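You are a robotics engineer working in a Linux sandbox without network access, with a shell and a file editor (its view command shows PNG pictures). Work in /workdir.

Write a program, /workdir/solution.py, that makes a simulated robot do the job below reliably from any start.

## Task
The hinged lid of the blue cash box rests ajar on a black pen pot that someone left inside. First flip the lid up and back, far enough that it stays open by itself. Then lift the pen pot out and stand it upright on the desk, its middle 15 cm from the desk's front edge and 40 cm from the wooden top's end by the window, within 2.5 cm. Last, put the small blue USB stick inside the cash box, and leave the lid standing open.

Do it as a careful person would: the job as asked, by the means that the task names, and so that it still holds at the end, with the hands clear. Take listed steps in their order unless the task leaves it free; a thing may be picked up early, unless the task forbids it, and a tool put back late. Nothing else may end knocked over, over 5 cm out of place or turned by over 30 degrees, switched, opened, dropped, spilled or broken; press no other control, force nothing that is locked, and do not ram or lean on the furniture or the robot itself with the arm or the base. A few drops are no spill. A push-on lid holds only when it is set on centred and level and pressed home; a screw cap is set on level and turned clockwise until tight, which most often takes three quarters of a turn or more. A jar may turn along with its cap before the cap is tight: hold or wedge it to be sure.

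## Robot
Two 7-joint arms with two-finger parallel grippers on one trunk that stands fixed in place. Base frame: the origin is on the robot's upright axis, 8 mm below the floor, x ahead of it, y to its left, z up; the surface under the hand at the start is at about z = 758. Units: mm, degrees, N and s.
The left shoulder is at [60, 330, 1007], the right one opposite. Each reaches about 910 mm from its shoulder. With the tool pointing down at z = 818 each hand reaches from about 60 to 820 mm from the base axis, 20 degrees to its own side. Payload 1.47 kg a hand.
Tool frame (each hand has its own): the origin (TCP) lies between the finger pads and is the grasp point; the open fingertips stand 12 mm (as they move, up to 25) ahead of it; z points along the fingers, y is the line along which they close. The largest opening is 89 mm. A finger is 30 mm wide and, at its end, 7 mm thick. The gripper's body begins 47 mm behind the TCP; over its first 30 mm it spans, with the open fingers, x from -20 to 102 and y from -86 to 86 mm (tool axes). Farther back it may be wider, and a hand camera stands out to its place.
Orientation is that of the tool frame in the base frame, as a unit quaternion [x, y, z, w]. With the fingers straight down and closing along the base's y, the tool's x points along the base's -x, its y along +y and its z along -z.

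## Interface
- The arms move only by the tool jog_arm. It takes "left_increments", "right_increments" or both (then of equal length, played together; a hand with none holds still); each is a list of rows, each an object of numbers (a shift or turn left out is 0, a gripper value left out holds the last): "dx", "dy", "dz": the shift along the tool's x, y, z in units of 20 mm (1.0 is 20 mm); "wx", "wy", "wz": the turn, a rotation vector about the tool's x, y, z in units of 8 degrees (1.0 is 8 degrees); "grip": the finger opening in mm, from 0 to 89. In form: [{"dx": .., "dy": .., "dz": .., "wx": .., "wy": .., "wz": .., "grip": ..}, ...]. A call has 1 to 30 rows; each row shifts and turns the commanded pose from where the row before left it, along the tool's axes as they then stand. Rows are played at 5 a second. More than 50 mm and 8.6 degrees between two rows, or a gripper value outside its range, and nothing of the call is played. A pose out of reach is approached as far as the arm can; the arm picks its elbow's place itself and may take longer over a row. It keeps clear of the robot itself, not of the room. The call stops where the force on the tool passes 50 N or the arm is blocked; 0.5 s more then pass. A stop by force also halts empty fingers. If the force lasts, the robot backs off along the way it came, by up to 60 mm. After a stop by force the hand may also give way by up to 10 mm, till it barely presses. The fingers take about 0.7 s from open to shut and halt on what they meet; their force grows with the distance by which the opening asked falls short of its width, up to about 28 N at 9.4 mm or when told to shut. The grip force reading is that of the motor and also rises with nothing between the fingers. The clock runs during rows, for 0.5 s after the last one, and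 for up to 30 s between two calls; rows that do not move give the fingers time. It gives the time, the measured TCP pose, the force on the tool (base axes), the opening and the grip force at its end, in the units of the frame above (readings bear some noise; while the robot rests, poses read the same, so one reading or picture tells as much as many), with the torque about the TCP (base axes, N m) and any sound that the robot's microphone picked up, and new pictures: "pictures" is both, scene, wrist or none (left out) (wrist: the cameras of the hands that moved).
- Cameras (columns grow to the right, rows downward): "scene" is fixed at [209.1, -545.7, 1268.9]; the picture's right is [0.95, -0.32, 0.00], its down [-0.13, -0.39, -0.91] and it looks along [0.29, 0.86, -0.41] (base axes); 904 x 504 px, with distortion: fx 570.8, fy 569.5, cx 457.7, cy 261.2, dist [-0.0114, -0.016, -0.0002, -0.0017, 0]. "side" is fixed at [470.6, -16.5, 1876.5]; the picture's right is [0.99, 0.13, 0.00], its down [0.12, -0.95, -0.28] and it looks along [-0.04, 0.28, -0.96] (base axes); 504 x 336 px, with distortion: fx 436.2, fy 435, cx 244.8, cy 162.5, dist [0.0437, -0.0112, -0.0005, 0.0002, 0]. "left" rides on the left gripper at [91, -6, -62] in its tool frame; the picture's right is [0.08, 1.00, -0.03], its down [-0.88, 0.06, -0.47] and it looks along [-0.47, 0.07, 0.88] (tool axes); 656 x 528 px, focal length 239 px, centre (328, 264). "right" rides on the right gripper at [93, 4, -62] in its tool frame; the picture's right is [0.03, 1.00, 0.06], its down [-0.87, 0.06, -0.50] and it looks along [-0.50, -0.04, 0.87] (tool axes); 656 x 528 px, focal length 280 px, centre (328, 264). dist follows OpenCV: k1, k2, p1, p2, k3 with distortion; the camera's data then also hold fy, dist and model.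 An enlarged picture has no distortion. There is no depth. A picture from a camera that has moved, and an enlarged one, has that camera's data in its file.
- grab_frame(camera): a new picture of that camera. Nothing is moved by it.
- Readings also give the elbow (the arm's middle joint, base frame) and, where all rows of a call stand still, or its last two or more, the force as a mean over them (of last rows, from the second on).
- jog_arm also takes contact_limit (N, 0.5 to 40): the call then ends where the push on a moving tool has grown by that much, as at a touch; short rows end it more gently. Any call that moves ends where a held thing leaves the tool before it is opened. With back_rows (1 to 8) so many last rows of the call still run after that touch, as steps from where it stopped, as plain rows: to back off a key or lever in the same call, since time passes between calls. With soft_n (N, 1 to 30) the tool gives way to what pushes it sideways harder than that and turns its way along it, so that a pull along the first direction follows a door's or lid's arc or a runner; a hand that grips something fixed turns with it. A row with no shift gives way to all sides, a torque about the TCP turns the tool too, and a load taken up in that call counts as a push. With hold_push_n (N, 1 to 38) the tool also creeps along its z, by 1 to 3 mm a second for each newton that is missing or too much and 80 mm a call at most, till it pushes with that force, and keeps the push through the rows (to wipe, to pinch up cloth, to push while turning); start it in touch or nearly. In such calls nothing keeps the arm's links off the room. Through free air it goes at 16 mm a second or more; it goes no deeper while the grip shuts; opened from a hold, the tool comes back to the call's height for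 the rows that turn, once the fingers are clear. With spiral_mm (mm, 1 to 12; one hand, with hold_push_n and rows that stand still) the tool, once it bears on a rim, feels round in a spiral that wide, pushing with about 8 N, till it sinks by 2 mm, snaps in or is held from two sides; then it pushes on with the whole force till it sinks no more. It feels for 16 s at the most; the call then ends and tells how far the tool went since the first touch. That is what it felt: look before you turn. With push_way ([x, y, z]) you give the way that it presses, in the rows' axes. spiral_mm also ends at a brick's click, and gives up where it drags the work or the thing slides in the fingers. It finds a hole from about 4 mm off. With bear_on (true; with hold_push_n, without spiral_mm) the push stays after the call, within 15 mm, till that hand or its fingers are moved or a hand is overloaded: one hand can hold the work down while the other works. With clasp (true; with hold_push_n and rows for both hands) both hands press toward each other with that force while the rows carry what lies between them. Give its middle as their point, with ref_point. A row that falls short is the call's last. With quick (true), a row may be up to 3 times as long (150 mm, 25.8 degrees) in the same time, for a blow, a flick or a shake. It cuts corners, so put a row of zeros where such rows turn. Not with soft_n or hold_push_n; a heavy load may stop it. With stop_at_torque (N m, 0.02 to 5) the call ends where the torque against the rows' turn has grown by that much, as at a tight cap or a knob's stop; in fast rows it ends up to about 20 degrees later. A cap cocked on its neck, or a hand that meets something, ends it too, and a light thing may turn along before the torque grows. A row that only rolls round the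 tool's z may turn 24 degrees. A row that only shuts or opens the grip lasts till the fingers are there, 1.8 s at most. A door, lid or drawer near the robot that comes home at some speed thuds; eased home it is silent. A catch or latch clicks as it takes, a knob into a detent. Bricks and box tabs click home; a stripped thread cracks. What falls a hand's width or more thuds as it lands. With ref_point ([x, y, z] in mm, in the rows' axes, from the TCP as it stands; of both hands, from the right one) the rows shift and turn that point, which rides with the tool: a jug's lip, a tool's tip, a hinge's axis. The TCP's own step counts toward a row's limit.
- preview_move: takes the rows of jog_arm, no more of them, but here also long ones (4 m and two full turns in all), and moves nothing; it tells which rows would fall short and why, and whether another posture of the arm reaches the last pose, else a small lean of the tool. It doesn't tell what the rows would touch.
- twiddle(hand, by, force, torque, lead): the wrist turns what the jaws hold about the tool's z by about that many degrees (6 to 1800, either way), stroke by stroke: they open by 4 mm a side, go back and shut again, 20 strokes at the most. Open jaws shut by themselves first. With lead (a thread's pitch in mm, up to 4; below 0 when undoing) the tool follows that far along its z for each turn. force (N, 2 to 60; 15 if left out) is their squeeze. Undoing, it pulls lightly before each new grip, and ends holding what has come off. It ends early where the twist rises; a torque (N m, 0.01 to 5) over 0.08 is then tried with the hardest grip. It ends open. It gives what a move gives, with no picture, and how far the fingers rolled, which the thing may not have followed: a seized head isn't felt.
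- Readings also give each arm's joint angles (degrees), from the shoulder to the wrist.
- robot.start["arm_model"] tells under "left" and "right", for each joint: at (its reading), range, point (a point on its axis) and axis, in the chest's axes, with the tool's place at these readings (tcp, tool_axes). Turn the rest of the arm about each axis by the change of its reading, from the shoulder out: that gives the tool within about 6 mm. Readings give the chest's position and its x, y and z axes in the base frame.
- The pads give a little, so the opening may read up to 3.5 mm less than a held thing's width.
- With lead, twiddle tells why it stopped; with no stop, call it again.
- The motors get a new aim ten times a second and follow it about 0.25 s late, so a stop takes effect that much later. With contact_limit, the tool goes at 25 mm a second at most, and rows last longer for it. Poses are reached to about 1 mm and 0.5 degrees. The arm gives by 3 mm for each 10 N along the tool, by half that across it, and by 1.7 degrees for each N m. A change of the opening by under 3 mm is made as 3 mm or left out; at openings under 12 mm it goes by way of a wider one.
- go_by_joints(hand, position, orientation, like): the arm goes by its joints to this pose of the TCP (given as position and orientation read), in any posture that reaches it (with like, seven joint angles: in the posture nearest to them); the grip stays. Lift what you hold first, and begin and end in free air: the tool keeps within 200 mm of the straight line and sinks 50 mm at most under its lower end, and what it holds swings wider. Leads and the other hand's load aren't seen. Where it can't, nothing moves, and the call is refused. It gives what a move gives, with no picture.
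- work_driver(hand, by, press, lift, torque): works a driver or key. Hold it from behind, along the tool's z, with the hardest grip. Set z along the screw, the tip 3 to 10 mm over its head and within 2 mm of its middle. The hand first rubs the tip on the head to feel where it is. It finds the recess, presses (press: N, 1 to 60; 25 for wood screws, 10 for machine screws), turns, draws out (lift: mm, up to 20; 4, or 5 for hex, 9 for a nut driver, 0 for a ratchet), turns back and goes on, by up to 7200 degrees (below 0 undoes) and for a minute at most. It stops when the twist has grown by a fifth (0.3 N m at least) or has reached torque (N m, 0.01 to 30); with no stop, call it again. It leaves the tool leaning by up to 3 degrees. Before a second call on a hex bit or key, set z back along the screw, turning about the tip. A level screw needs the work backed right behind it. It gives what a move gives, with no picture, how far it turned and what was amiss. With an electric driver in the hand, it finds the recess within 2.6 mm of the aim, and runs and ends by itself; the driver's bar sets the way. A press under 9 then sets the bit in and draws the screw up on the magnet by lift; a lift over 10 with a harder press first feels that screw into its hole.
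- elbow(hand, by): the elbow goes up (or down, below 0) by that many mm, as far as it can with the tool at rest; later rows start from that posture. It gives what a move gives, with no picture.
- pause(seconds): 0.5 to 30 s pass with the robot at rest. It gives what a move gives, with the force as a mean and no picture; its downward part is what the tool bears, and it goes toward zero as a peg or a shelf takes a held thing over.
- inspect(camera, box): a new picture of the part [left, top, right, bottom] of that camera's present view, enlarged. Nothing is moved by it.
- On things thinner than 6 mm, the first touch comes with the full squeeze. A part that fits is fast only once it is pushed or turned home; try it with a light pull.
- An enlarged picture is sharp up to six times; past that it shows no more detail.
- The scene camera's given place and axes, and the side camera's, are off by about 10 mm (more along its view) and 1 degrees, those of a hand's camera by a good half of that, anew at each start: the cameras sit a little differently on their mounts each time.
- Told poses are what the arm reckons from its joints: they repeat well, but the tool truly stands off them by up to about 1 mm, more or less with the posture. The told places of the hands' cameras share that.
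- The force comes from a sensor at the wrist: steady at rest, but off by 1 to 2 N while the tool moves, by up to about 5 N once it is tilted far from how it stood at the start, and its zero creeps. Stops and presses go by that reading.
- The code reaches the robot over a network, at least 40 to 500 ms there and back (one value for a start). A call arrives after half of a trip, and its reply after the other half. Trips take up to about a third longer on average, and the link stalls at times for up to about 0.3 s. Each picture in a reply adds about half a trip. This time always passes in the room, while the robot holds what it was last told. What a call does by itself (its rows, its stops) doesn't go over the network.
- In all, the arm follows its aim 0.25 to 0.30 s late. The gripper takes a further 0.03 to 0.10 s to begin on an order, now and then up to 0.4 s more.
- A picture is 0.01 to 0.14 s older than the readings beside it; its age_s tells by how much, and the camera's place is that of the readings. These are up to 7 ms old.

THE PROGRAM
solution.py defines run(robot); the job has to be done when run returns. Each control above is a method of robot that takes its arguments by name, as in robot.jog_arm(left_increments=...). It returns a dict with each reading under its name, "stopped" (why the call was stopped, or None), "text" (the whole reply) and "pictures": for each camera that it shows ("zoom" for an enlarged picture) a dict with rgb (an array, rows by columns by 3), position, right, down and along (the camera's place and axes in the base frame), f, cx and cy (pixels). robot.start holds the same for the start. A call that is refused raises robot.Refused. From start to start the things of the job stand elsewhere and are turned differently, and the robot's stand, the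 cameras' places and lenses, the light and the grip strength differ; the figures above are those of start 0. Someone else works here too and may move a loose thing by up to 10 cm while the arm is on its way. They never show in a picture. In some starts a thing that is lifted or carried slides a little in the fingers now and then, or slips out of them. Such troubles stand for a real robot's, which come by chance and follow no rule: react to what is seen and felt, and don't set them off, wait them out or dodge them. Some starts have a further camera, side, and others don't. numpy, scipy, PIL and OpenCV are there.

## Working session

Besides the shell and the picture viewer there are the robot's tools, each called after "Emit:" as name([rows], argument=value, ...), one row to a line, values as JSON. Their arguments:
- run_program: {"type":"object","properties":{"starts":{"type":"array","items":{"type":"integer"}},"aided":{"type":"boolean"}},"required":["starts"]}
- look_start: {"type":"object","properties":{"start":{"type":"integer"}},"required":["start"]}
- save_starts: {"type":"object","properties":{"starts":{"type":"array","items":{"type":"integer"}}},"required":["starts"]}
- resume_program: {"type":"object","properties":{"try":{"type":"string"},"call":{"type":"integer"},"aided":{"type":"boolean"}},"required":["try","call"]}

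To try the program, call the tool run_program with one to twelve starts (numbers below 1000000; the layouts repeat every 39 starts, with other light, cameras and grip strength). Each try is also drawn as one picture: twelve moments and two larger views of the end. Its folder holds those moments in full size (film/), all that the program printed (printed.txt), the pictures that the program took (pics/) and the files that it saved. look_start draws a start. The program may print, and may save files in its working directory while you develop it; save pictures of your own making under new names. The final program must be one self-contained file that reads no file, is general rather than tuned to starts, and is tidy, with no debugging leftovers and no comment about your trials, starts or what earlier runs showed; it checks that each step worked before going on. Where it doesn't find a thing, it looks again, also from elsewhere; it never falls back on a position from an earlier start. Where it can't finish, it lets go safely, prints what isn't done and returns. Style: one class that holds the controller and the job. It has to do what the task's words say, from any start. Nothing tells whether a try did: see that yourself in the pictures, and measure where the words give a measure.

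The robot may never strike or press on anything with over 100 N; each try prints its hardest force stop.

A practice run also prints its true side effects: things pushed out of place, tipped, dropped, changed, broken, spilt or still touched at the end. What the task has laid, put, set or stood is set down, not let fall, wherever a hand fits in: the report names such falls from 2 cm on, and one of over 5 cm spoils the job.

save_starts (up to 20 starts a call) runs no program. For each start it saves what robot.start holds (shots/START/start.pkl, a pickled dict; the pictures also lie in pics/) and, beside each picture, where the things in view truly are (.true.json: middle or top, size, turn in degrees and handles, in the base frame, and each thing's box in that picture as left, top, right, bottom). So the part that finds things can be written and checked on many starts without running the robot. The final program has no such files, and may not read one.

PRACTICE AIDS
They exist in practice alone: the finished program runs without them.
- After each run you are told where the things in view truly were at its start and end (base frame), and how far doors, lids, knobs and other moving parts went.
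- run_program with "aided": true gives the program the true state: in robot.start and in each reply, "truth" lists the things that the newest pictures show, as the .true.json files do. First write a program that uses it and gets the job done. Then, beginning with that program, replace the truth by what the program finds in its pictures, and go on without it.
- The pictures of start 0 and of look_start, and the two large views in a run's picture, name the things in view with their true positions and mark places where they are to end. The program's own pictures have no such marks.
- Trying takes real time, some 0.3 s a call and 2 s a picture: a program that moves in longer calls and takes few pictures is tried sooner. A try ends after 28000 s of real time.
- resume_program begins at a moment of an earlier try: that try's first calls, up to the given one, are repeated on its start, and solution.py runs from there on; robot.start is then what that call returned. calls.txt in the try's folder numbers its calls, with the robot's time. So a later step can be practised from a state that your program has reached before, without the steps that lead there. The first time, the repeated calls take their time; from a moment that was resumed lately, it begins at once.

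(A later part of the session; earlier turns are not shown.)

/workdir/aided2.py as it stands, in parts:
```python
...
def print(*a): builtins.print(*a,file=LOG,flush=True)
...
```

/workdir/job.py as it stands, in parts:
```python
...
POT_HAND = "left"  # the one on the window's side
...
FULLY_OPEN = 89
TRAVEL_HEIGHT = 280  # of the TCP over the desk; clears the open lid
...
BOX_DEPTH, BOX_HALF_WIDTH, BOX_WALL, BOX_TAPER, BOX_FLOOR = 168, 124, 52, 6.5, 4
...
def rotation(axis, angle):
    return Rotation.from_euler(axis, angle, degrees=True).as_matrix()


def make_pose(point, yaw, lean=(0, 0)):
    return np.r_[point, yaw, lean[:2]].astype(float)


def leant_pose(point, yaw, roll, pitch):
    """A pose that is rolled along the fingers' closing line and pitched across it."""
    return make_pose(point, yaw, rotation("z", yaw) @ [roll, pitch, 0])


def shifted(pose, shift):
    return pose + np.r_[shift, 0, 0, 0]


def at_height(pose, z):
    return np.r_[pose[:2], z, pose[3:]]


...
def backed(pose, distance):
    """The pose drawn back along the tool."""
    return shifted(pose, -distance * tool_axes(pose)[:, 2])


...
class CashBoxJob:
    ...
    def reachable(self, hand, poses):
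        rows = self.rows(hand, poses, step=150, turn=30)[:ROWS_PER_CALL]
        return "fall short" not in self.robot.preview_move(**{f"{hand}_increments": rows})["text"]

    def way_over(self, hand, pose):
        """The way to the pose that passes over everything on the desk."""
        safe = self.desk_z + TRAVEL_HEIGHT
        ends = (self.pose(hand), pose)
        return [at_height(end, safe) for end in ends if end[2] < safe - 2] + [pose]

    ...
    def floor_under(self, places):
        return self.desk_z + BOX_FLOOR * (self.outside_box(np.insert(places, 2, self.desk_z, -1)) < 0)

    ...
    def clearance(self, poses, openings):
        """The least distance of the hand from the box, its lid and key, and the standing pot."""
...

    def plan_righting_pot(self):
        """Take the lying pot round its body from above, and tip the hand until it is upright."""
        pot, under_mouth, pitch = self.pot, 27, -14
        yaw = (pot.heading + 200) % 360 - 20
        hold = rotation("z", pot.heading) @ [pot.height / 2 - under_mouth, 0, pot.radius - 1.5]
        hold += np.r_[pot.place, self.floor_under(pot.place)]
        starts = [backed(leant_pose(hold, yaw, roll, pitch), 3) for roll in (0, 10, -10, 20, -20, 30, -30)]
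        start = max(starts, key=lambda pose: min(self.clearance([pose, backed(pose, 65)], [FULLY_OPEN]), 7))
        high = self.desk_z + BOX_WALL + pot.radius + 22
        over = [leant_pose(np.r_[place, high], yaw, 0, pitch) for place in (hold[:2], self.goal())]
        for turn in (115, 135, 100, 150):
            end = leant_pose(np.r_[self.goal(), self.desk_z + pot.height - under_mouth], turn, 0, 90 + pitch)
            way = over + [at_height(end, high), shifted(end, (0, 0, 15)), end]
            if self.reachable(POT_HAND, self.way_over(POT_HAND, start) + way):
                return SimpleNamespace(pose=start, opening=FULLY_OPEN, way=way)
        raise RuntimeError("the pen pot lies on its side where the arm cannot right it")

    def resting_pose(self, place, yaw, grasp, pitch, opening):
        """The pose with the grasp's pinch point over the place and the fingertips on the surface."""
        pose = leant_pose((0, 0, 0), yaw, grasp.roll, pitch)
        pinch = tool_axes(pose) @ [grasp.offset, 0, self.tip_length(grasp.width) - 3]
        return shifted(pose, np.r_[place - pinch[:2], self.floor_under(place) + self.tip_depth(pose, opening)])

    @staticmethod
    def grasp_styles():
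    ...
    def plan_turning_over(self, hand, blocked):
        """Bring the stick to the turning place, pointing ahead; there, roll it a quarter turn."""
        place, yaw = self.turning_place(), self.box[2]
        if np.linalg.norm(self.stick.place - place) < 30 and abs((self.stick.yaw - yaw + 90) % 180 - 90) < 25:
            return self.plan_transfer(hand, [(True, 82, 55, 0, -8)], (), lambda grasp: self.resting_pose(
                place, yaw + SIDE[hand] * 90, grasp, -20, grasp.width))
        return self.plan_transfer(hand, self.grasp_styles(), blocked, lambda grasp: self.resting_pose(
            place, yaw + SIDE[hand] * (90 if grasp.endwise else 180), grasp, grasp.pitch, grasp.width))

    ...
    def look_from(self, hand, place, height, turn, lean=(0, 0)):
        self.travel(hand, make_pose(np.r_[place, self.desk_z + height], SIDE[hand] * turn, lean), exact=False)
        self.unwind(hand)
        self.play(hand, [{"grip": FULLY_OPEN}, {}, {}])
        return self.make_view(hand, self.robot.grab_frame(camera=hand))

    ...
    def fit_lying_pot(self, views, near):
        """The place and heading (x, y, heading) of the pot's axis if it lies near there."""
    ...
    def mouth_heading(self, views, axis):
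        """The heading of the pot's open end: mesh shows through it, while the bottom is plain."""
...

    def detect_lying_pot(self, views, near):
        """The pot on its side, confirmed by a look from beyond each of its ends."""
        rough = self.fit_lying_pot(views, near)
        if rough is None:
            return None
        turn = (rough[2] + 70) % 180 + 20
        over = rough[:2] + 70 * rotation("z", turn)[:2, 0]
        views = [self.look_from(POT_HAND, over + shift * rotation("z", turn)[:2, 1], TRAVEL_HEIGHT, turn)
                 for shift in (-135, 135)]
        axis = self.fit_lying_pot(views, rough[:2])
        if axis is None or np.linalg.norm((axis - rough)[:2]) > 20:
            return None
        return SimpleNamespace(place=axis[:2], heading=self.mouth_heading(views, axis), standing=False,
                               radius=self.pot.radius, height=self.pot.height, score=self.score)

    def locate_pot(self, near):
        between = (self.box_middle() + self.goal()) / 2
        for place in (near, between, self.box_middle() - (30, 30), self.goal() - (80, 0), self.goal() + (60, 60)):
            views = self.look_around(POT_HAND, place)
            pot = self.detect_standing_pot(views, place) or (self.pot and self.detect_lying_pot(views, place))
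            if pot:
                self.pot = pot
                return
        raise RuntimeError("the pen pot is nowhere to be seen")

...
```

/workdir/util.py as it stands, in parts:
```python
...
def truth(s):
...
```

```bash
cd /workdir && cut -c1-330 runs/023_start148/log.txt
```

```text
> move_pot
 #1 j l 11  t 133.0 [ 411.8   64.6 1026.7] F [ 0.1 -0.2 -0.2] w 19.9 J [  10   -8   25  115    4   73 -111] ez 1304  
 #2 j l 3  t 135.2 [ 411.8   64.8 1026.7] F [ 0.  -0.2  0. ] w 88.9 J [  10   -8   25  115    4   72 -111] ez 1304  
  view 0 left [ 411.8   64.8 1026.7   35.2   -0.3    0.3]
 #4 j l 11  t 139.2 [ 421.    94.4 1026.5] F [ 0.1 -0.1  0. ] w 88.9 J [  4 -10  27 117   5  72 -36] ez 1304  
 #5 j l 3  t 140.7 [ 421.    94.6 1026.4] F [ 0.  -0.4 -0.1] w 88.9 J [  4 -10  27 117   5  72 -36] ez 1304  
  view 1 left [ 421.    94.6 1026.4  114.6    0.1    0.1]
> detect_standing_pot
< detect_standing_pot None ERR  cpu 1.0
> detect_lying_pot
< detect_lying_pot None ERR  cpu 1.3
 #7 j l 10  t 146.8 [ 416.7  214.  1026.5] F [ 0.  -0.3 -0.2] w 88.9 J [   7  -20    9  127    3   73 -130] ez 1300  
 #8 j l 3  t 148.4 [ 417.   213.9 1026.7] F [ 0.  -0.2  0. ] w 88.9 J [   7  -20    9  127    3   73 -130] ez 1300  
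  view 2 left [ 417.   213.9 1026.7   35.3   -0.1   -0.1]
 #10 j l 10  t 152.1 [ 427.1  244.3 1026.5] F [ 0.2 -0.2 -0.1] w 88.9 J [ -5 -21  16 127   6  73 -57] ez 1299  
 #11 j l 3  t 153.8 [ 427.   244.4 1026.8] F [-0.1 -0.2  0. ] w 88.9 J [ -5 -21  16 127   6  73 -57] ez 1299  
  view 3 left [ 427.   244.4 1026.8  114.9    0.1   -0.1]
> detect_standing_pot
< detect_standing_pot None ERR  cpu 1.1
> detect_lying_pot
 #13 j l 6  t 158.9 [ 377.7  431.  1026.7] F [ 0.1 -0.4 -0.1] w 88.9 J [-16 -28  -2 134  -1  75 -76] ez 1290  
 #14 j l 3  t 160.5 [ 377.8  430.8 1026.9] F [ 0.  -0.1  0. ] w 88.9 J [-16 -28  -1 134  -1  75 -76] ez 1290  
  view 4 left [ 377.8  430.8 1026.9  121.3   -0.     0. ]
 #16 j l 8  t 164.8 [ 155.5  298.7 1025.5] F [0.  0.  0.1] w 88.9 J [ 27 -82  -3 155  -3 107 -34] ez 1101  
 #17 j l 3  t 166.4 [ 155.8  298.5 1025.8] F [ 0.  -0.1 -0.2] w 88.9 J [ 27 -82  -3 155  -3 106 -34] ez 1102  
  view 5 left [ 155.8  298.5 1025.8  120.8    0.1    0.1]
< detect_lying_pot {'place': [293.56, 297.73], 'heading': 211.0, 'standing': False, 'radius': 40.0, 'height': 101.5, 'score': [0.39, 0.01, 0.08]} ERR [-1.4 -0.3  1.5 -3.5 91. ] cpu 2.6
> plan_righting_pot
 #19 preview left hand would fall short: row 6 (row 6: the arm would meet the robot's body; short by 27.0 mm and 0.0 degrees; another posture of the arm reaches the last pos
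 #20 preview left hand would fall short: row 6 (row 6: the arm would meet the robot's body; short by 27.0 mm and 0.0 degrees; another posture of the arm reaches the last pos
 #21 preview left hand would fall short: row 6 (row 6: the arm would meet the robot's body; short by 27.0 mm and 0.0 degrees; another posture of the arm reaches the last pos
 #22 preview left hand would fall short: row 6 (row 6: the arm would meet the robot's body; short by 27.0 mm and 0.0 degrees; another posture of the arm reaches the last pos
Traceback (most recent call last):
  File "solution.py", line 1070, in g
    try: r=f(s,*a,**k)
           ~^^^^^^^^^^
  File "solution.py", line 495, in plan_righting_pot
    raise RuntimeError("the pen pot lies on its side where the arm cannot right it")
RuntimeError: the pen pot lies on its side where the arm cannot right it

Traceback (most recent call last):
  File "solution.py", line 1070, in g
    try: r=f(s,*a,**k)
           ~^^^^^^^^^^
  File "solution.py", line 200, in move_pot
    grasp = self.plan_moving_pot() if self.pot.standing else self.plan_righting_pot()
                                                             ~~~~~~~~~~~~~~~~~~~~~~^^
  File "solution.py", line 1070, in g
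    try: r=f(s,*a,**k)
           ~^^^^^^^^^^
  File "solution.py", line 495, in plan_righting_pot
    raise RuntimeError("the pen pot lies on its side where the arm cannot right it")
RuntimeError: the pen pot lies on its side where the arm cannot right it
```

```bash
cd /workdir && python3 - <<'E'
s=open('job.py').read()
old=s[s.index('    def plan_righting_pot('):s.index('    def resting_pose(')]
new='''    def plan_righting_pot(self):
        """Take the lying pot round its body from above, and tip the hand until it is upright.

        Where that is out of reach, the pot is first laid on its place, turned a better way.
        """
        pot, goal, under_mouth = self.pot, np.r_[self.goal(), self.desk_z], 27
        hold = rotation("z", pot.heading) @ [pot.height / 2 - under_mouth, 0, pot.radius - 1.5]
        hold += np.r_[pot.place, self.floor_under(pot.place)]
        high = self.desk_z + BOX_WALL + pot.radius + 22
        choices = [(180, -14, leant_pose(goal + (0, 0, pot.height - under_mouth), turn, 0, 90 - 14))
                   for turn in (115, 135, 100, 150)]
        choices += [(flip, pitch, leant_pose(goal + (0, 0, pot.radius + 1.5), turn, 0, pitch))
                    for pitch in (0, 15, -15) for flip, turn in ((180, 115), (0, 250))]
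        for flip, pitch, end in choices:
            yaw = (pot.heading + flip + 20) % 360 - 20
            starts = [backed(leant_pose(hold, yaw, roll, pitch), 3) for roll in (0, 10, -10, 20, -20, 30, -30)]
            start = max(starts, key=lambda pose: min(self.clearance([pose, backed(pose, 65)], [FULLY_OPEN]), 7))
            way = [leant_pose(np.r_[point[:2], high], yaw, 0, pitch) for point in (hold, goal)]
            way += [at_height(end, high), shifted(end, (0, 0, 15)), end]
            if self.reachable(POT_HAND, self.way_over(POT_HAND, start) + way):
                return SimpleNamespace(pose=start, opening=FULLY_OPEN, way=way)
        raise RuntimeError("the pen pot lies on its side where the arm cannot right it")

'''
s=s.replace(old,new)
open('job.py','w').write(s)
E
python3 mk.py runs/018_start148 b3.txt
```

```text
(no output)
```

Emit:
resume_program(try="018_start148", call=57, aided=true)

```text
start 148: the program ran to its end; ended at 263 s after 61 calls; force stops 0; side effects: none; picture: runs/024_start148/film.png
truly, at the start (base frame, mm): cash box lid middle [430.0, 64.0, 848.0], turned to 19.0 degrees (shut 0.0, open 105.0); pen pot middle [383.0, 68.0, 800.0], turned -96.0 degrees; left desk end top [563.0, 501.0, 744.0], turned -95.0 degrees; usb stick middle [296.0, -262.0, 748.0], turned -114.0 degrees; cash box top [421.0, 65.0, 748.0], turned -96.0 degrees; cash box key middle [316.0, 75.0, 776.0], turned to 0.0 degrees (shut 0.0, open 90.0); cash box middle [421.0, 65.0, 770.0], turned -96.0 degrees; invoice bottom sheet middle [627.0, -125.0, 744.0], its own corners [[522.0, -51.0, 744.0], [522.0, -199.0, 744.0], [732.0, -199.0, 744.0], [732.0, -51.0, 744.0]], 100% lying open; invoice top sheet middle [630.0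, -121.0, 744.0], its own corners [[527.0, -45.0, 744.0], [523.0, -193.0, 744.0], [733.0, -198.0, 744.0], [737.0, -50.0, 744.0]], 100% lying open
truly, at the end (base frame, mm): cash box lid middle [550.0, 51.0, 878.0], turned to 105.0 degrees (shut 0.0, open 105.0); pen pot middle [436.0, 357.0, 796.0], turned 102.0 degrees; left desk end top [563.0, 501.0, 744.0], turned -95.0 degrees; usb stick middle [296.0, -262.0, 748.0], turned -114.0 degrees; cash box top [421.0, 65.0, 748.0], turned -96.0 degrees; grey stapler lever middle [372.0, -610.0, 787.0], turned to -0.0 degrees (shut 0.0, open 10.0); grey stapler tray middle [376.0, -611.0, 770.0], slid to 0.2 (shut 0.0, open 82.0); order form bottom sheet middle [607.0, -314.0, 744.0], its own corners [[511.0, -228.0, 744.0], [493.0, -375.0, 744.0], [702.0, -400.0, 744.0], [720.0, -254.0, 744.0]], 100% lying open; grey stapler middle [364.0, -608.0, 760.0], turned -103.0 degrees; order form top sheet middle [610.0, -310.0, 744.0], its own corners [[517.0, -222.0, 744.0], [495.0, -368.0, 744.0], [703.0, -399.0, 744.0], [725.0, -253.0, 744.0]], 100% lying open; delivery note middle [599.0, -510.0, 744.0], its own corners [[494.0, -437.0, 744.0], [495.0, -585.0, 744.0], [705.0, -583.0, 744.0], [704.0, -435.0, 744.0]], 100% lying open; cash box key middle [316.0, 75.0, 777.0], turned to 0.0 degrees (shut 0.0, open 90.0); cash box middle [421.0, 65.0, 770.0], turned -96.0 degrees
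truly, parts that move: cash box lid turns from 0 (shut) to 105 (open) degrees: 19 at the start, 19 to 105 on the way, 105 at the end; cash box key turns from 0 (shut) to 90 (open) degrees: 0 at the start, 0 to 0 on the way, 0 at the end; grey stapler lever turns from 0 (shut) to 10 (open) degrees: -0 at the start, -0 to -0 on the way, -0 at the end; grey stapler tray slides from 0 (shut) to 82 (open) mm: 0.2 at the start, 0.2 to 0.2 on the way, 0.2 at the end; drawer key turns from 0 (shut) to 90 (open) degrees: 0 at the start, 0 to 0 on the way, 0 at the end; top drawer slides from 0 (shut) to 350 (open) mm: 0 at the start, 0 to 0 on the way, 0 at the end
```

```bash
cd /workdir && sed -n '22,200p' runs/024_start148/log.txt | cut -c1-220; python3 -c "
from util import *; print(truth(148)['goal'])"
```

```text
 #14 j l 3  t 160.8 [ 373.6  426.8 1027. ] F [ 0.1 -0.2 -0.3] w 88.9 J [-16 -30  -1 135   0  75 -76] ez 1288  
  view 4 left [ 373.6  426.8 1027.   120.9   -0.2   -0. ]
 #16 j l 8  t 165.2 [ 151.1  293.5 1025.3] F [ 0.2 -0.1  0.2] w 88.9 J [ 32 -83  -3 155  -4 107 -28] ez 1096  
 #17 j l 3  t 166.8 [ 151.3  293.3 1025.6] F [ 0.1 -0.3  0. ] w 88.9 J [ 32 -82  -3 155  -3 107 -28] ez 1097  
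  view 5 left [ 151.3  293.3 1025.6  121.1   -0.1   -0.1]
< detect_lying_pot {'place': [293.56, 297.73], 'heading': 211.0, 'standing': False, 'radius': 40.0, 'height': 101.5, 'score': [0.39, 0.01, 0.08]} ERR [-1.4 -0.3  1.5 -3.5 91. ] cpu 2.5
> plan_righting_pot
 #19 preview left hand would fall short: row 6 (row 6: the arm would meet the robot's body; short by 26.0 mm and 0.0 degrees; another posture of the arm reaches the last pos
 #20 preview left hand would fall short: row 6 (row 6: the arm would meet the robot's body; short by 26.0 mm and 0.0 degrees; another posture of the arm reaches the last pos
 #21 preview left hand would fall short: row 6 (row 6: the arm would meet the robot's body; short by 26.0 mm and 0.0 degrees; another posture of the arm reaches the last pos
 #22 preview left hand would fall short: row 6 (row 6: the arm would meet the robot's body; short by 26.0 mm and 0.0 degrees; another posture of the arm reaches the last pos
 #23 preview left hand would fall short: row 1 (row 1: the arm would meet the robot's body; short by 20.0 mm and 16.0 degrees; another posture of the arm reaches the last po
 #24 preview every row is in reach
< plan_righting_pot {'pose': [273.2, 285.5, 787.9, 211.0, 0.0, 0.0], 'opening': 89} ERR  cpu 0.2
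> grip_pot
 #25 j l 17  t 176.1 [273.6 286.2 853.3] F [ 0.1 -0.3  0.2] w 88.9 J [ -1 -48  16 174  14  54  32] ez 1242  
 #26 j l 1  t 177.3 [273.3 285.4 851.9] F [ 0.  -0.4  0.1] w 88.9 J [ -1 -48  15 174  14  54  33] ez 1242  
 #27 j l 2 6 t 180.8 [273.3 285.  788.4] F [ 0.3 -0.2 -0.1] w 88.9 J [  0 -31  18 178  17  33  32] ez 1283  
 #28 j l 2  t 183.0 [273.2 285.  788.7] F [-0.1 -0.3  0. ] w 74.9 J [  0 -31  18 178  17  33  32] ez 1283  
< grip_pot True ERR  cpu 0.0
> carry
 #29 j l 21  t 188.2 [432.7 363.5 803.1] F [-0.2 -0.3 -1.1] w 74.9 J [-18   0  12 149   1  31  64] ez 1300  
> set_down
 #30 j l 12 3 t 190.7 [433.5 363.5 795. ] F [-0.3 -0.4  0.3] w 74.5 J [-18   1  12 149  -1  30  66] ez 1299 stopped in row 8 (left hand): the force on the tool changed by as much as was asked; the commanded pose now lies
 #31 j l 8 3 t 192.2 [433.2 363.4 794.8] F [0.5 0.  0.5] w 74.5 J [-17   1  12 149  -1  30  66] ez 1299 stopped in row 3 (left hand): the force on the tool changed by as much as was asked; the commanded pose now lies on 
 #32 j l 2  t 193.8 [432.7 363.4 794.7] F [ 0.  -0.4 -0.1] w 88.9 J [-17   1  12 149  -1  30  66] ez 1299  
 #33 j l 5  t 195.8 [433.2 363.8 844.2] F [ 0.  -0.2 -0.1] w 88.9 J [-17  -7  12 147   2  40  64] ez 1304  
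< set_down True ERR  cpu 0.0
< carry True ERR  cpu 0.0
 #34 j l 30  t 202.8 [ 424.7  364.7 1026.3] F [ 0.3 -0.2  0. ] w 88.9 J [  14  -23  -16  128   -6   74 -121] ez 1297  
 #35 j l 3  t 204.4 [ 423.6  365.  1026.2] F [ 0.  -0.2  0.1] w 88.9 J [  18  -23  -20  128   -8   74 -143] ez 1296  
 #36 j l 3  t 206.2 [ 423.5  365.  1026.3] F [ 0.  -0.3  0. ] w 88.9 J [  18  -23  -20  128   -8   74 -143] ez 1296  
  view 6 left [ 423.5  365.  1026.3   35.    -0.2    0.3]
 #38 j l 11  t 210.2 [ 433.3  393.5 1026.7] F [ 0.4 -0.3  0.3] w 88.9 J [  4 -20 -12 126  -4  73 -71] ez 1300  
 #39 j l 3  t 211.8 [ 433.4  393.2 1026.9] F [ 0.3 -0.2  0.1] w 88.9 J [  4 -20 -12 126  -4  73 -71] ez 1300  
  view 7 left [ 433.4  393.2 1026.9  114.9   -0.1    0.1]
> detect_standing_pot
< detect_standing_pot None ERR  cpu 1.0
> detect_lying_pot
 #41 j l 6  t 216.9 [ 419.4  539.7 1025.4] F [ 0.3 -0.2  0.1] w 88.9 J [ -9 -13 -20 120  -4  72 -47] ez 1304  
 #42 j l 3  t 218.5 [ 419.2  539.2 1025.5] F [ 0.  -0.1  0.2] w 88.9 J [ -9 -13 -20 120  -4  72 -47] ez 1304  
  view 8 left [ 419.2  539.2 1025.5  159.9   -0.2   -0.1]
 #44 j l 8  t 221.9 [ 327.3  284.4 1025.6] F [ 0.   0.  -0.5] w 88.9 J [  0 -42   7 142   4  79 -15] ez 1259  
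 #45 j l 3  t 223.5 [ 328.2  284.6 1026.4] F [ 0.2 -0.1  0.1] w 88.9 J [  0 -42   7 142   4  80 -15] ez 1260  
  view 9 left [ 328.2  284.6 1026.4  160.3    0.4    0.1]
< detect_lying_pot {'place': [440.11, 389.23], 'heading': 251.0, 'standing': False, 'radius': 40.0, 'height': 101.5, 'score': [0.49, 0.01, 0.08]} ERR [ 0.1  0.2  1.5 -3.5 90. ] cpu 2.4
> plan_righting_pot
 #47 preview every row is in reach
< plan_righting_pot {'pose': [432.14, 366.09, 787.81, 71.0, 13.24, -4.56], 'opening': 89} ERR  cpu 0.0
> grip_pot
 #48 j l 19  t 230.7 [426.4 350.9 850.1] F [ 0.4 -0.3 -0.1] w 88.9 J [ 13 -11 -11 151 -25  38 -88] ez 1304  
 #49 j l 1  t 231.9 [427.8 350.9 850.5] F [ 0.3 -0.2 -0.3] w 88.9 J [ 13 -11 -11 151 -25  38 -88] ez 1304  
 #50 j l 2 6 t 235.5 [432.1 366.2 788.4] F [ 0.2 -0.1 -0.3] w 88.9 J [ 10   1 -12 152 -32  26 -83] ez 1299  
 #51 j l 2  t 237.3 [431.7 366.  788.2] F [ 0.2 -0.2 -0.2] w 75.2 J [ 10   1 -12 152 -32  26 -83] ez 1299  
< grip_pot True ERR  cpu 0.0
> carry
 #52 j l 24  t 243.1 [433.6 364.7 835.2] F [0.  0.5 2.2] w 75.2 J [  11   35  -54  138   83  106 -166] ez 1230  
> set_down
 #53 j l 11 3 t 246.0 [432.9 363.1 820.6] F [-0.3  0.5  3.3] w 75.2 J [  10   38  -52  138   84  107 -168] ez 1219 stopped in row 10 (left hand): the force on the tool changed by as much as was asked; the commanded pose 
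 #54 j l 2  t 247.6 [432.8 364.3 820.6] F [0.  0.6 3.2] w 88.9 J [  10   38  -52  137   84  107 -168] ez 1219  
 #55 j l 5  t 249.6 [432.7 363.8 870.8] F [0.1 0.6 3.1] w 88.9 J [  15   27  -58  140   79  104 -161] ez 1256  
< set_down True ERR  cpu 0.0
< carry True ERR  cpu 0.0
 #56 j l 25  t 255.6 [ 423.7  363.8 1027.1] F [ 0.2 -0.3 -0.1] w 88.9 J [  18  -24  -19  129   -8   74 -143] ez 1295  
 #57 j l 3  t 257.2 [ 423.6  363.8 1027. ] F [ 0.2 -0.4  0.1] w 88.9 J [  18  -24  -19  129   -8   74 -143] ez 1295  
  view 10 left [ 423.6  363.8 1027.    35.2    0.1   -0.1]
 #59 j l 10  t 261.0 [ 433.   392.8 1025.9] F [ 0.1 -0.4  0.1] w 88.9 J [  4 -20 -12 126  -4  73 -71] ez 1300  
 #60 j l 3  t 262.5 [ 433.   392.8 1025.9] F [ 0.2 -0.4  0.1] w 88.9 J [  4 -20 -12 126  -4  73 -71] ez 1300  
  view 11 left [ 433.   392.8 1025.9  114.7   -0.     0.2]
> detect_standing_pot
< detect_standing_pot {'place': [434.61, 357.73], 'radius': 41.5, 'standing': True, 'score': np.float32(0.79920673), 'height': 100.5} ERR [-1.4  0.7  3.  -4.5  0. ] cpu 1.0
< move_pot None ERR  cpu 10.9
[433.1078688  363.72642551 744.        ]
```

View /workdir/runs/024_start148/film.png

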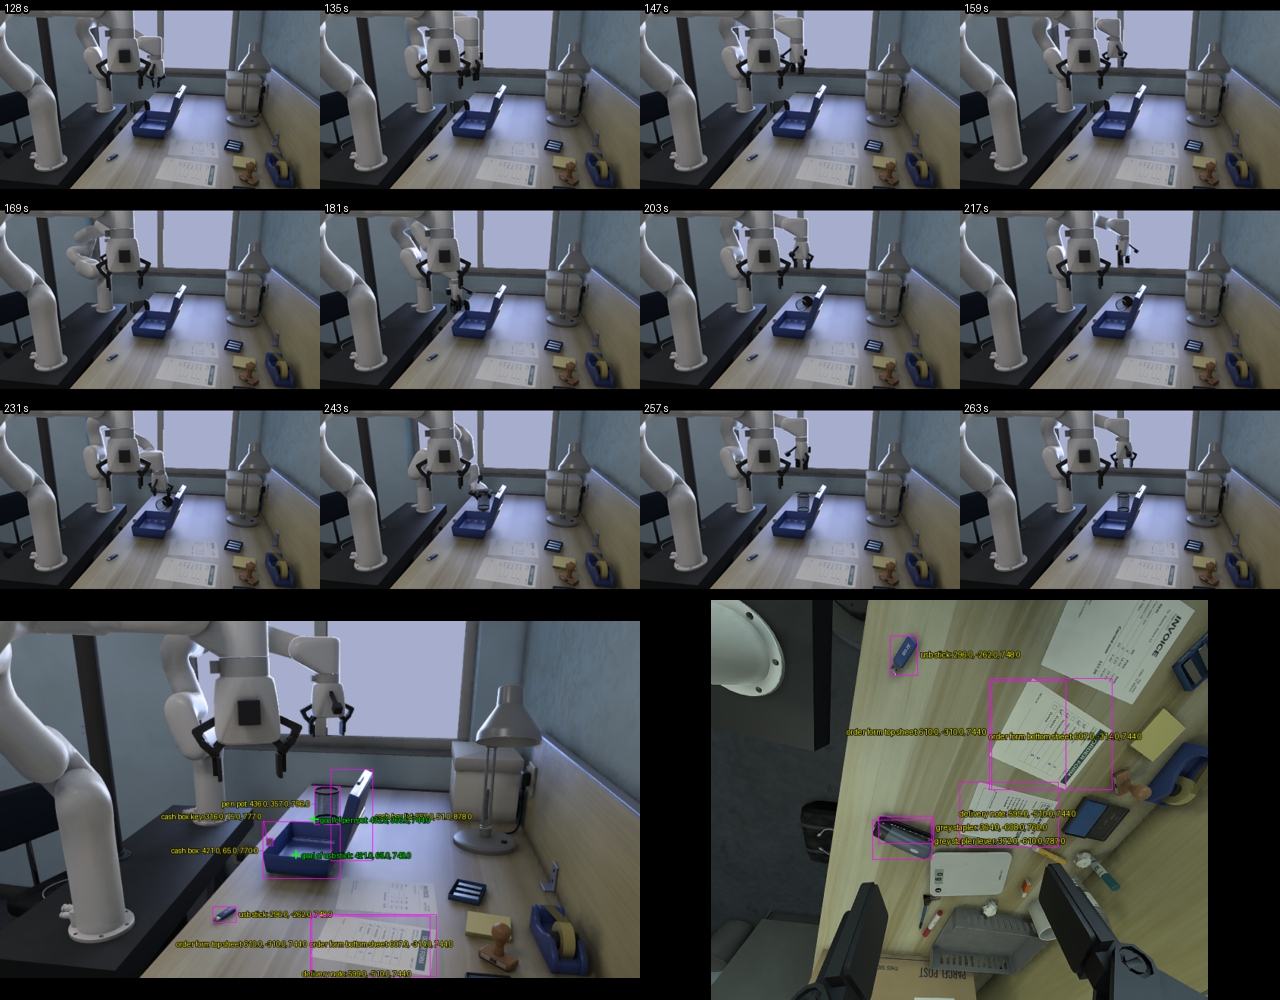

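```bash
cd /workdir && sed -i 's/for shift in (-135, 135)\]/for shift in (135, -135)]/' job.py && python3 mk.py runs/020_start33 b3.txt
```

```text
(no output)
```

Emit:
resume_program(try="020_start33", call=70, aided=true)

```text
start 33: the program ran to its end; ended at 194 s after 31 calls; force stops 0; side effects: pen pot tipped; picture: runs/025_start33/film.png
truly, at the start (base frame, mm): cash box lid middle [478.0, -15.0, 850.0], turned to 13.2 degrees (shut 0.0, open 105.0); pen pot middle [442.0, -24.0, 805.0], turned -76.0 degrees; left desk end top [528.0, 434.0, 754.0], turned -83.0 degrees; usb stick middle [453.0, -444.0, 759.0], turned -54.0 degrees; cash box top [473.0, -16.0, 758.0], turned -76.0 degrees; cash box key middle [370.0, -42.0, 787.0], turned to 0.0 degrees (shut 0.0, open 90.0)
truly, at the end (base frame, mm): 
truly, parts that move: cash box lid turns from 0 (shut) to 105 (open) degrees: 13.2 at the start, 13.2 to 105 on the way, 105 at the end; cash box key turns from 0 (shut) to 90 (open) degrees: 0 at the start, 0 to 0 on the way, 0 at the end; grey stapler lever turns from 0 (shut) to 10 (open) degrees: -0 at the start, -0 to -0 on the way, -0 at the end; grey stapler tray slides from 0 (shut) to 82 (open) mm: 0.2 at the start, 0.2 to 0.2 on the way, 0.2 at the end; drawer key turns from 0 (shut) to 90 (open) degrees: 0 at the start, 0 to 0 on the way, 0 at the end; desk lamp switch slides from 0 (shut) to 2 (open) mm: -0 at the start, -0 to -0 on the way, -0 at the end; top drawer slides from 0 (shut) to 350 (open) mm: 0 at the start, 0 to 0 on the way, 0 at the end
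```

```bash
cd /workdir && python3 mk.py runs/020_start4 b3.txt
```

```text
(no output)
```

Emit:
resume_program(try="020_start4", call=95, aided=true)

```text
start 4: the program ran to its end; ended at 252 s after 34 calls; force stops 0; side effects: none; picture: runs/026_start4/film.png
truly, at the start (base frame, mm): cash box lid middle [491.0, 87.0, 859.0], turned to 19.4 degrees (shut 0.0, open 105.0); pen pot middle [442.0, 97.0, 812.0], turned -102.0 degrees; left desk end top [601.0, 527.0, 755.0], turned -91.0 degrees; usb stick middle [482.0, -338.0, 759.0], turned -136.0 degrees; cash box key middle [378.0, 110.0, 788.0], turned to 0.0 degrees (shut 0.0, open 90.0)
truly, at the end (base frame, mm): cash box lid middle [608.0, 62.0, 889.0], turned to 105.0 degrees (shut 0.0, open 105.0); pen pot middle [480.0, 378.0, 808.0], turned 152.0 degrees; left desk end top [601.0, 527.0, 755.0], turned -91.0 degrees; usb stick middle [482.0, -338.0, 759.0], turned -136.0 degrees; grey stapler lever middle [416.0, -671.0, 799.0], turned to -0.0 degrees (shut 0.0, open 10.0); cash box middle [481.0, 89.0, 782.0], turned -102.0 degrees; grey stapler middle [410.0, -666.0, 771.0], turned -129.0 degrees
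truly, parts that move: cash box lid turns from 0 (shut) to 105 (open) degrees: 19.4 at the start, 19.4 to 105 on the way, 105 at the end; cash box key turns from 0 (shut) to 90 (open) degrees: 0 at the start, 0 to 0 on the way, 0 at the end; grey stapler lever turns from 0 (shut) to 10 (open) degrees: -0 at the start, -0 to -0 on the way, -0 at the end; drawer key turns from 0 (shut) to 90 (open) degrees: 0 at the start, 0 to 0 on the way, 0 at the end; top drawer slides from 0 (shut) to 350 (open) mm: 0 at the start, 0 to 0 on the way, 0 at the end
```

```bash
cd /workdir && python3 summ.py runs/025_* runs/026_*
```

```text
33 : POTMISS lying_pot(0,1,0,-2,90)29/8/4 RIGHT[283,-18,16] set_down+ pot(-0,-0,2,-2,178)66/9050 | ez 969.0 J4 160.0 F 2
4 : POTMISS LYING_POTMISS POTMISS lying_pot(-0,-3,2,-4,90)38/15/3 RIGHT[258,-14,3] set_down+ pot(2,-2,2,-3,0)79/10300 | ez 1244.0 J4 133.0 F 2
```

```bash
cd /workdir && cut -c1-200 runs/025_start33/log.txt | grep -v '^ #'; cat crop.py; python3 crop.py 'pen pot' 130 runs/025_start33 0 1 2 3 4 5
```

```text
> move_pot
  view 0 left [ 464.6  -15.6 1034.7   35.1   -0.1    0.1]
  view 1 left [ 475.2   14.1 1035.3  114.7   -0.1   -0.1]
> detect_standing_pot
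< detect_standing_pot None ERR  cpu 1.0
> detect_lying_pot
  view 2 left [ 295.7   26.  1033.9  104.5   -0.1    0.1]
  view 3 left [ 558.    90.6 1035.3  103.6   -0.2   -0.3]
< detect_lying_pot {'place': [448.17, -9.31], 'heading': 103.0, 'standing': False, 'radius': 43.0, 'height': 91.5, 'score': [0.29, 0.08, 0.04]} ERR [ 0.2  0.7  0.5 -1.5 90. ] cpu 2.4
> plan_righting_pot
< plan_righting_pot {'pose': [444.78, 9.88, 803.04, 283.0, -18.14, 16.34], 'opening': 89} ERR  cpu 0.0
> grip_pot
< grip_pot True ERR  cpu 0.0
> carry
> set_down
< set_down True ERR  cpu 0.0
< carry True ERR  cpu 0.0
  view 4 left [ 416.9  275.4 1035.9   35.    -0.2   -0.1]
  view 5 left [ 426.5  304.7 1034.8  114.7   -0.1   -0.2]
> detect_standing_pot
< detect_standing_pot {'place': [426.69, 269.96], 'radius': 44.5, 'standing': True, 'score': np.float32(0.66227233), 'height': 90.5} ERR [ -0.3  -0.    2.   -2.5 178. ] cpu 1.0
< move_pot None ERR  cpu 4.6
import sys,pickle,cv2,numpy as np
from util import proj
ims=[]; name=sys.argv[1]; R=int(sys.argv[2])
for a in sys.argv[3:]:
    if '/' in a: V=pickle.load(open(a+'/views.pkl','rb')); n=a.split('start')[1]; continue
    v=V[int(a)]; u,w=proj(v,v['truth'][name]['centre'])[0]
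    im=cv2.resize(cv2.getRectSubPix(cv2.imdecode(v['png'],1)[:,:,::-1].copy(),(2*R,2*R),(u,w)),(300,300),interpolation=cv2.INTER_CUBIC); cv2.putText(im,n+':'+a,(3,14),0,0.5,(0,255,255),1); ims.append(im)
while len(ims)%4: ims.append(ims[0]*0)
cv2.imwrite('viz/t.png',np.vstack([np.hstack(ims[i:i+4]) for i in range(0,len(ims),4)]))
```

View /workdir/viz/t.png

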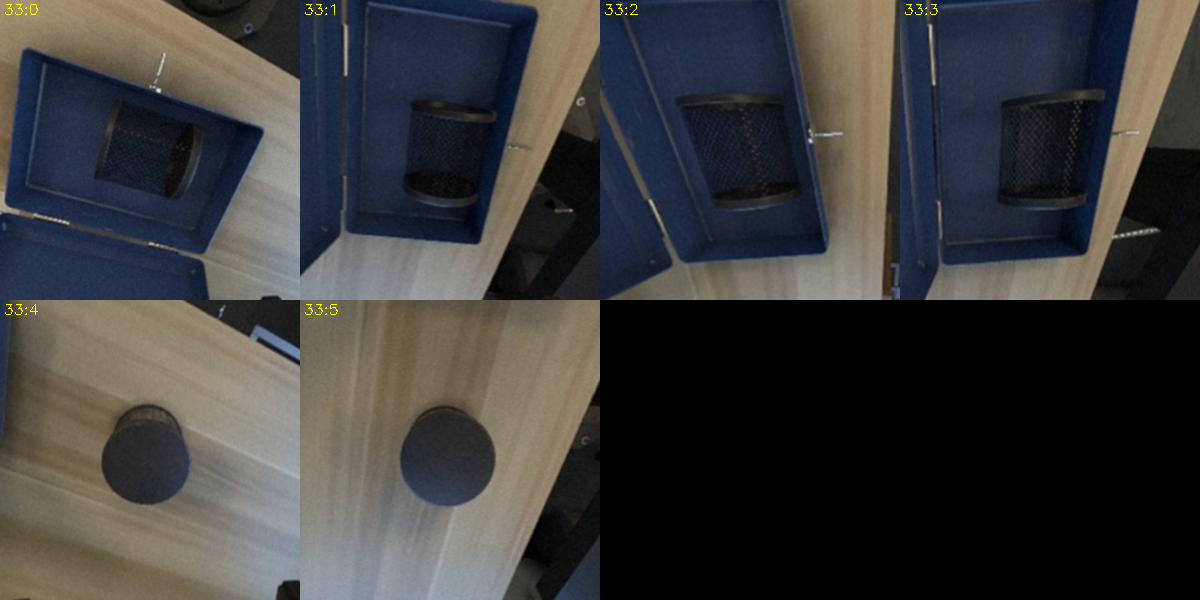

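```bash
cd /workdir && python3 - <<'E'
s=open('job.py').read()
old=s[s.index('    def detect_lying_pot('):s.index('    def locate_pot(')]
new='''    def detect_lying_pot(self, views, near):
        """The pot on its side, confirmed by a look from beyond each of its ends."""
        axis = self.fit_lying_pot(views, near)
        for _ in range(3):
            if axis is None:
                break
            rough, turn = axis, (axis[2] + 70) % 180 + 20
            views = [self.look_from(POT_HAND, rough[:2] + rotation("z", turn)[:2, :2] @ (70, shift),
                                    TRAVEL_HEIGHT, turn) for shift in (135, -135)]
            axis = self.fit_lying_pot(views, rough[:2])
            if axis is not None and np.linalg.norm((axis - rough)[:2]) < 20 and line_angle(axis[2], rough[2]) < 25:
                return SimpleNamespace(place=axis[:2], heading=self.mouth_heading(views, axis), standing=False,
                                       radius=self.pot.radius, height=self.pot.height, score=self.score)
        return None

'''
s=s.replace(old,new)
s=s.replace('''def make_pose(''','''def line_angle(first, second):
    """The angle between two lines with these headings."""
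    return abs((first - second + 90) % 180 - 90)


def make_pose(''',1)
s=s.replace("abs((self.stick.yaw - yaw + 90) % 180 - 90) < 25","line_angle(self.stick.yaw, yaw) < 25")
open('job.py','w').write(s)
E
python3 mk.py runs/020_start33 b3.txt
```

```text
(no output)
```

Emit:
resume_program(try="020_start33", call=70, aided=true)

```text
start 33: the program ran to its end; ended at 187 s after 29 calls; force stops 0; side effects: none; picture: runs/027_start33/film.png
truly, at the start (base frame, mm): cash box lid middle [478.0, -15.0, 850.0], turned to 13.2 degrees (shut 0.0, open 105.0); pen pot middle [442.0, -24.0, 805.0], turned -76.0 degrees; left desk end top [528.0, 434.0, 754.0], turned -83.0 degrees; usb stick middle [453.0, -444.0, 759.0], turned -54.0 degrees; cash box top [473.0, -16.0, 758.0], turned -76.0 degrees; cash box key middle [370.0, -42.0, 787.0], turned to 0.0 degrees (shut 0.0, open 90.0)
truly, at the end (base frame, mm): cash box lid middle [599.0, 16.0, 888.0], turned to 105.0 degrees (shut 0.0, open 105.0); pen pot middle [429.0, 272.0, 801.0], turned -56.0 degrees; left desk end top [528.0, 434.0, 754.0], turned -83.0 degrees; usb stick middle [453.0, -444.0, 759.0], turned -54.0 degrees; cash box top [473.0, -16.0, 758.0], turned -76.0 degrees; grey stapler lever middle [487.0, -693.0, 798.0], turned to -0.0 degrees (shut 0.0, open 10.0); grey stapler tray middle [489.0, -689.0, 781.0], slid to 0.2 (shut 0.0, open 82.0); grey stapler middle [484.0, -700.0, 770.0], turned -27.0 degrees; cash box middle [473.0, -16.0, 781.0], turned -76.0 degrees; cash box key middle [370.0, -42.0, 787.0], turned to 0.0 degrees (shut 0.0, open 90.0)
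truly, parts that move: cash box lid turns from 0 (shut) to 105 (open) degrees: 13.2 at the start, 13.2 to 105 on the way, 105 at the end; cash box key turns from 0 (shut) to 90 (open) degrees: 0 at the start, 0 to 0 on the way, 0 at the end; grey stapler lever turns from 0 (shut) to 10 (open) degrees: -0 at the start, -0 to -0 on the way, -0 at the end; grey stapler tray slides from 0 (shut) to 82 (open) mm: 0.2 at the start, 0.2 to 0.2 on the way, 0.2 at the end; drawer key turns from 0 (shut) to 90 (open) degrees: 0 at the start, 0 to 0 on the way, 0 at the end; top drawer slides from 0 (shut) to 350 (open) mm: 0 at the start, 0 to 0 on the way, 0 at the end
```

```bash
cd /workdir && python3 summ.py runs/027_*; cat job.py tail.py > solution.py; cp job.py job_v4.py
```

```text
33 : POTMISS lying_pot(-0,0,0,-2,90)35/3/5 RIGHT[104,9,23] set_down+ pot(1,-0,2,-2,0)82/9050 | ez 1069.0 J4 161.0 F 3
```

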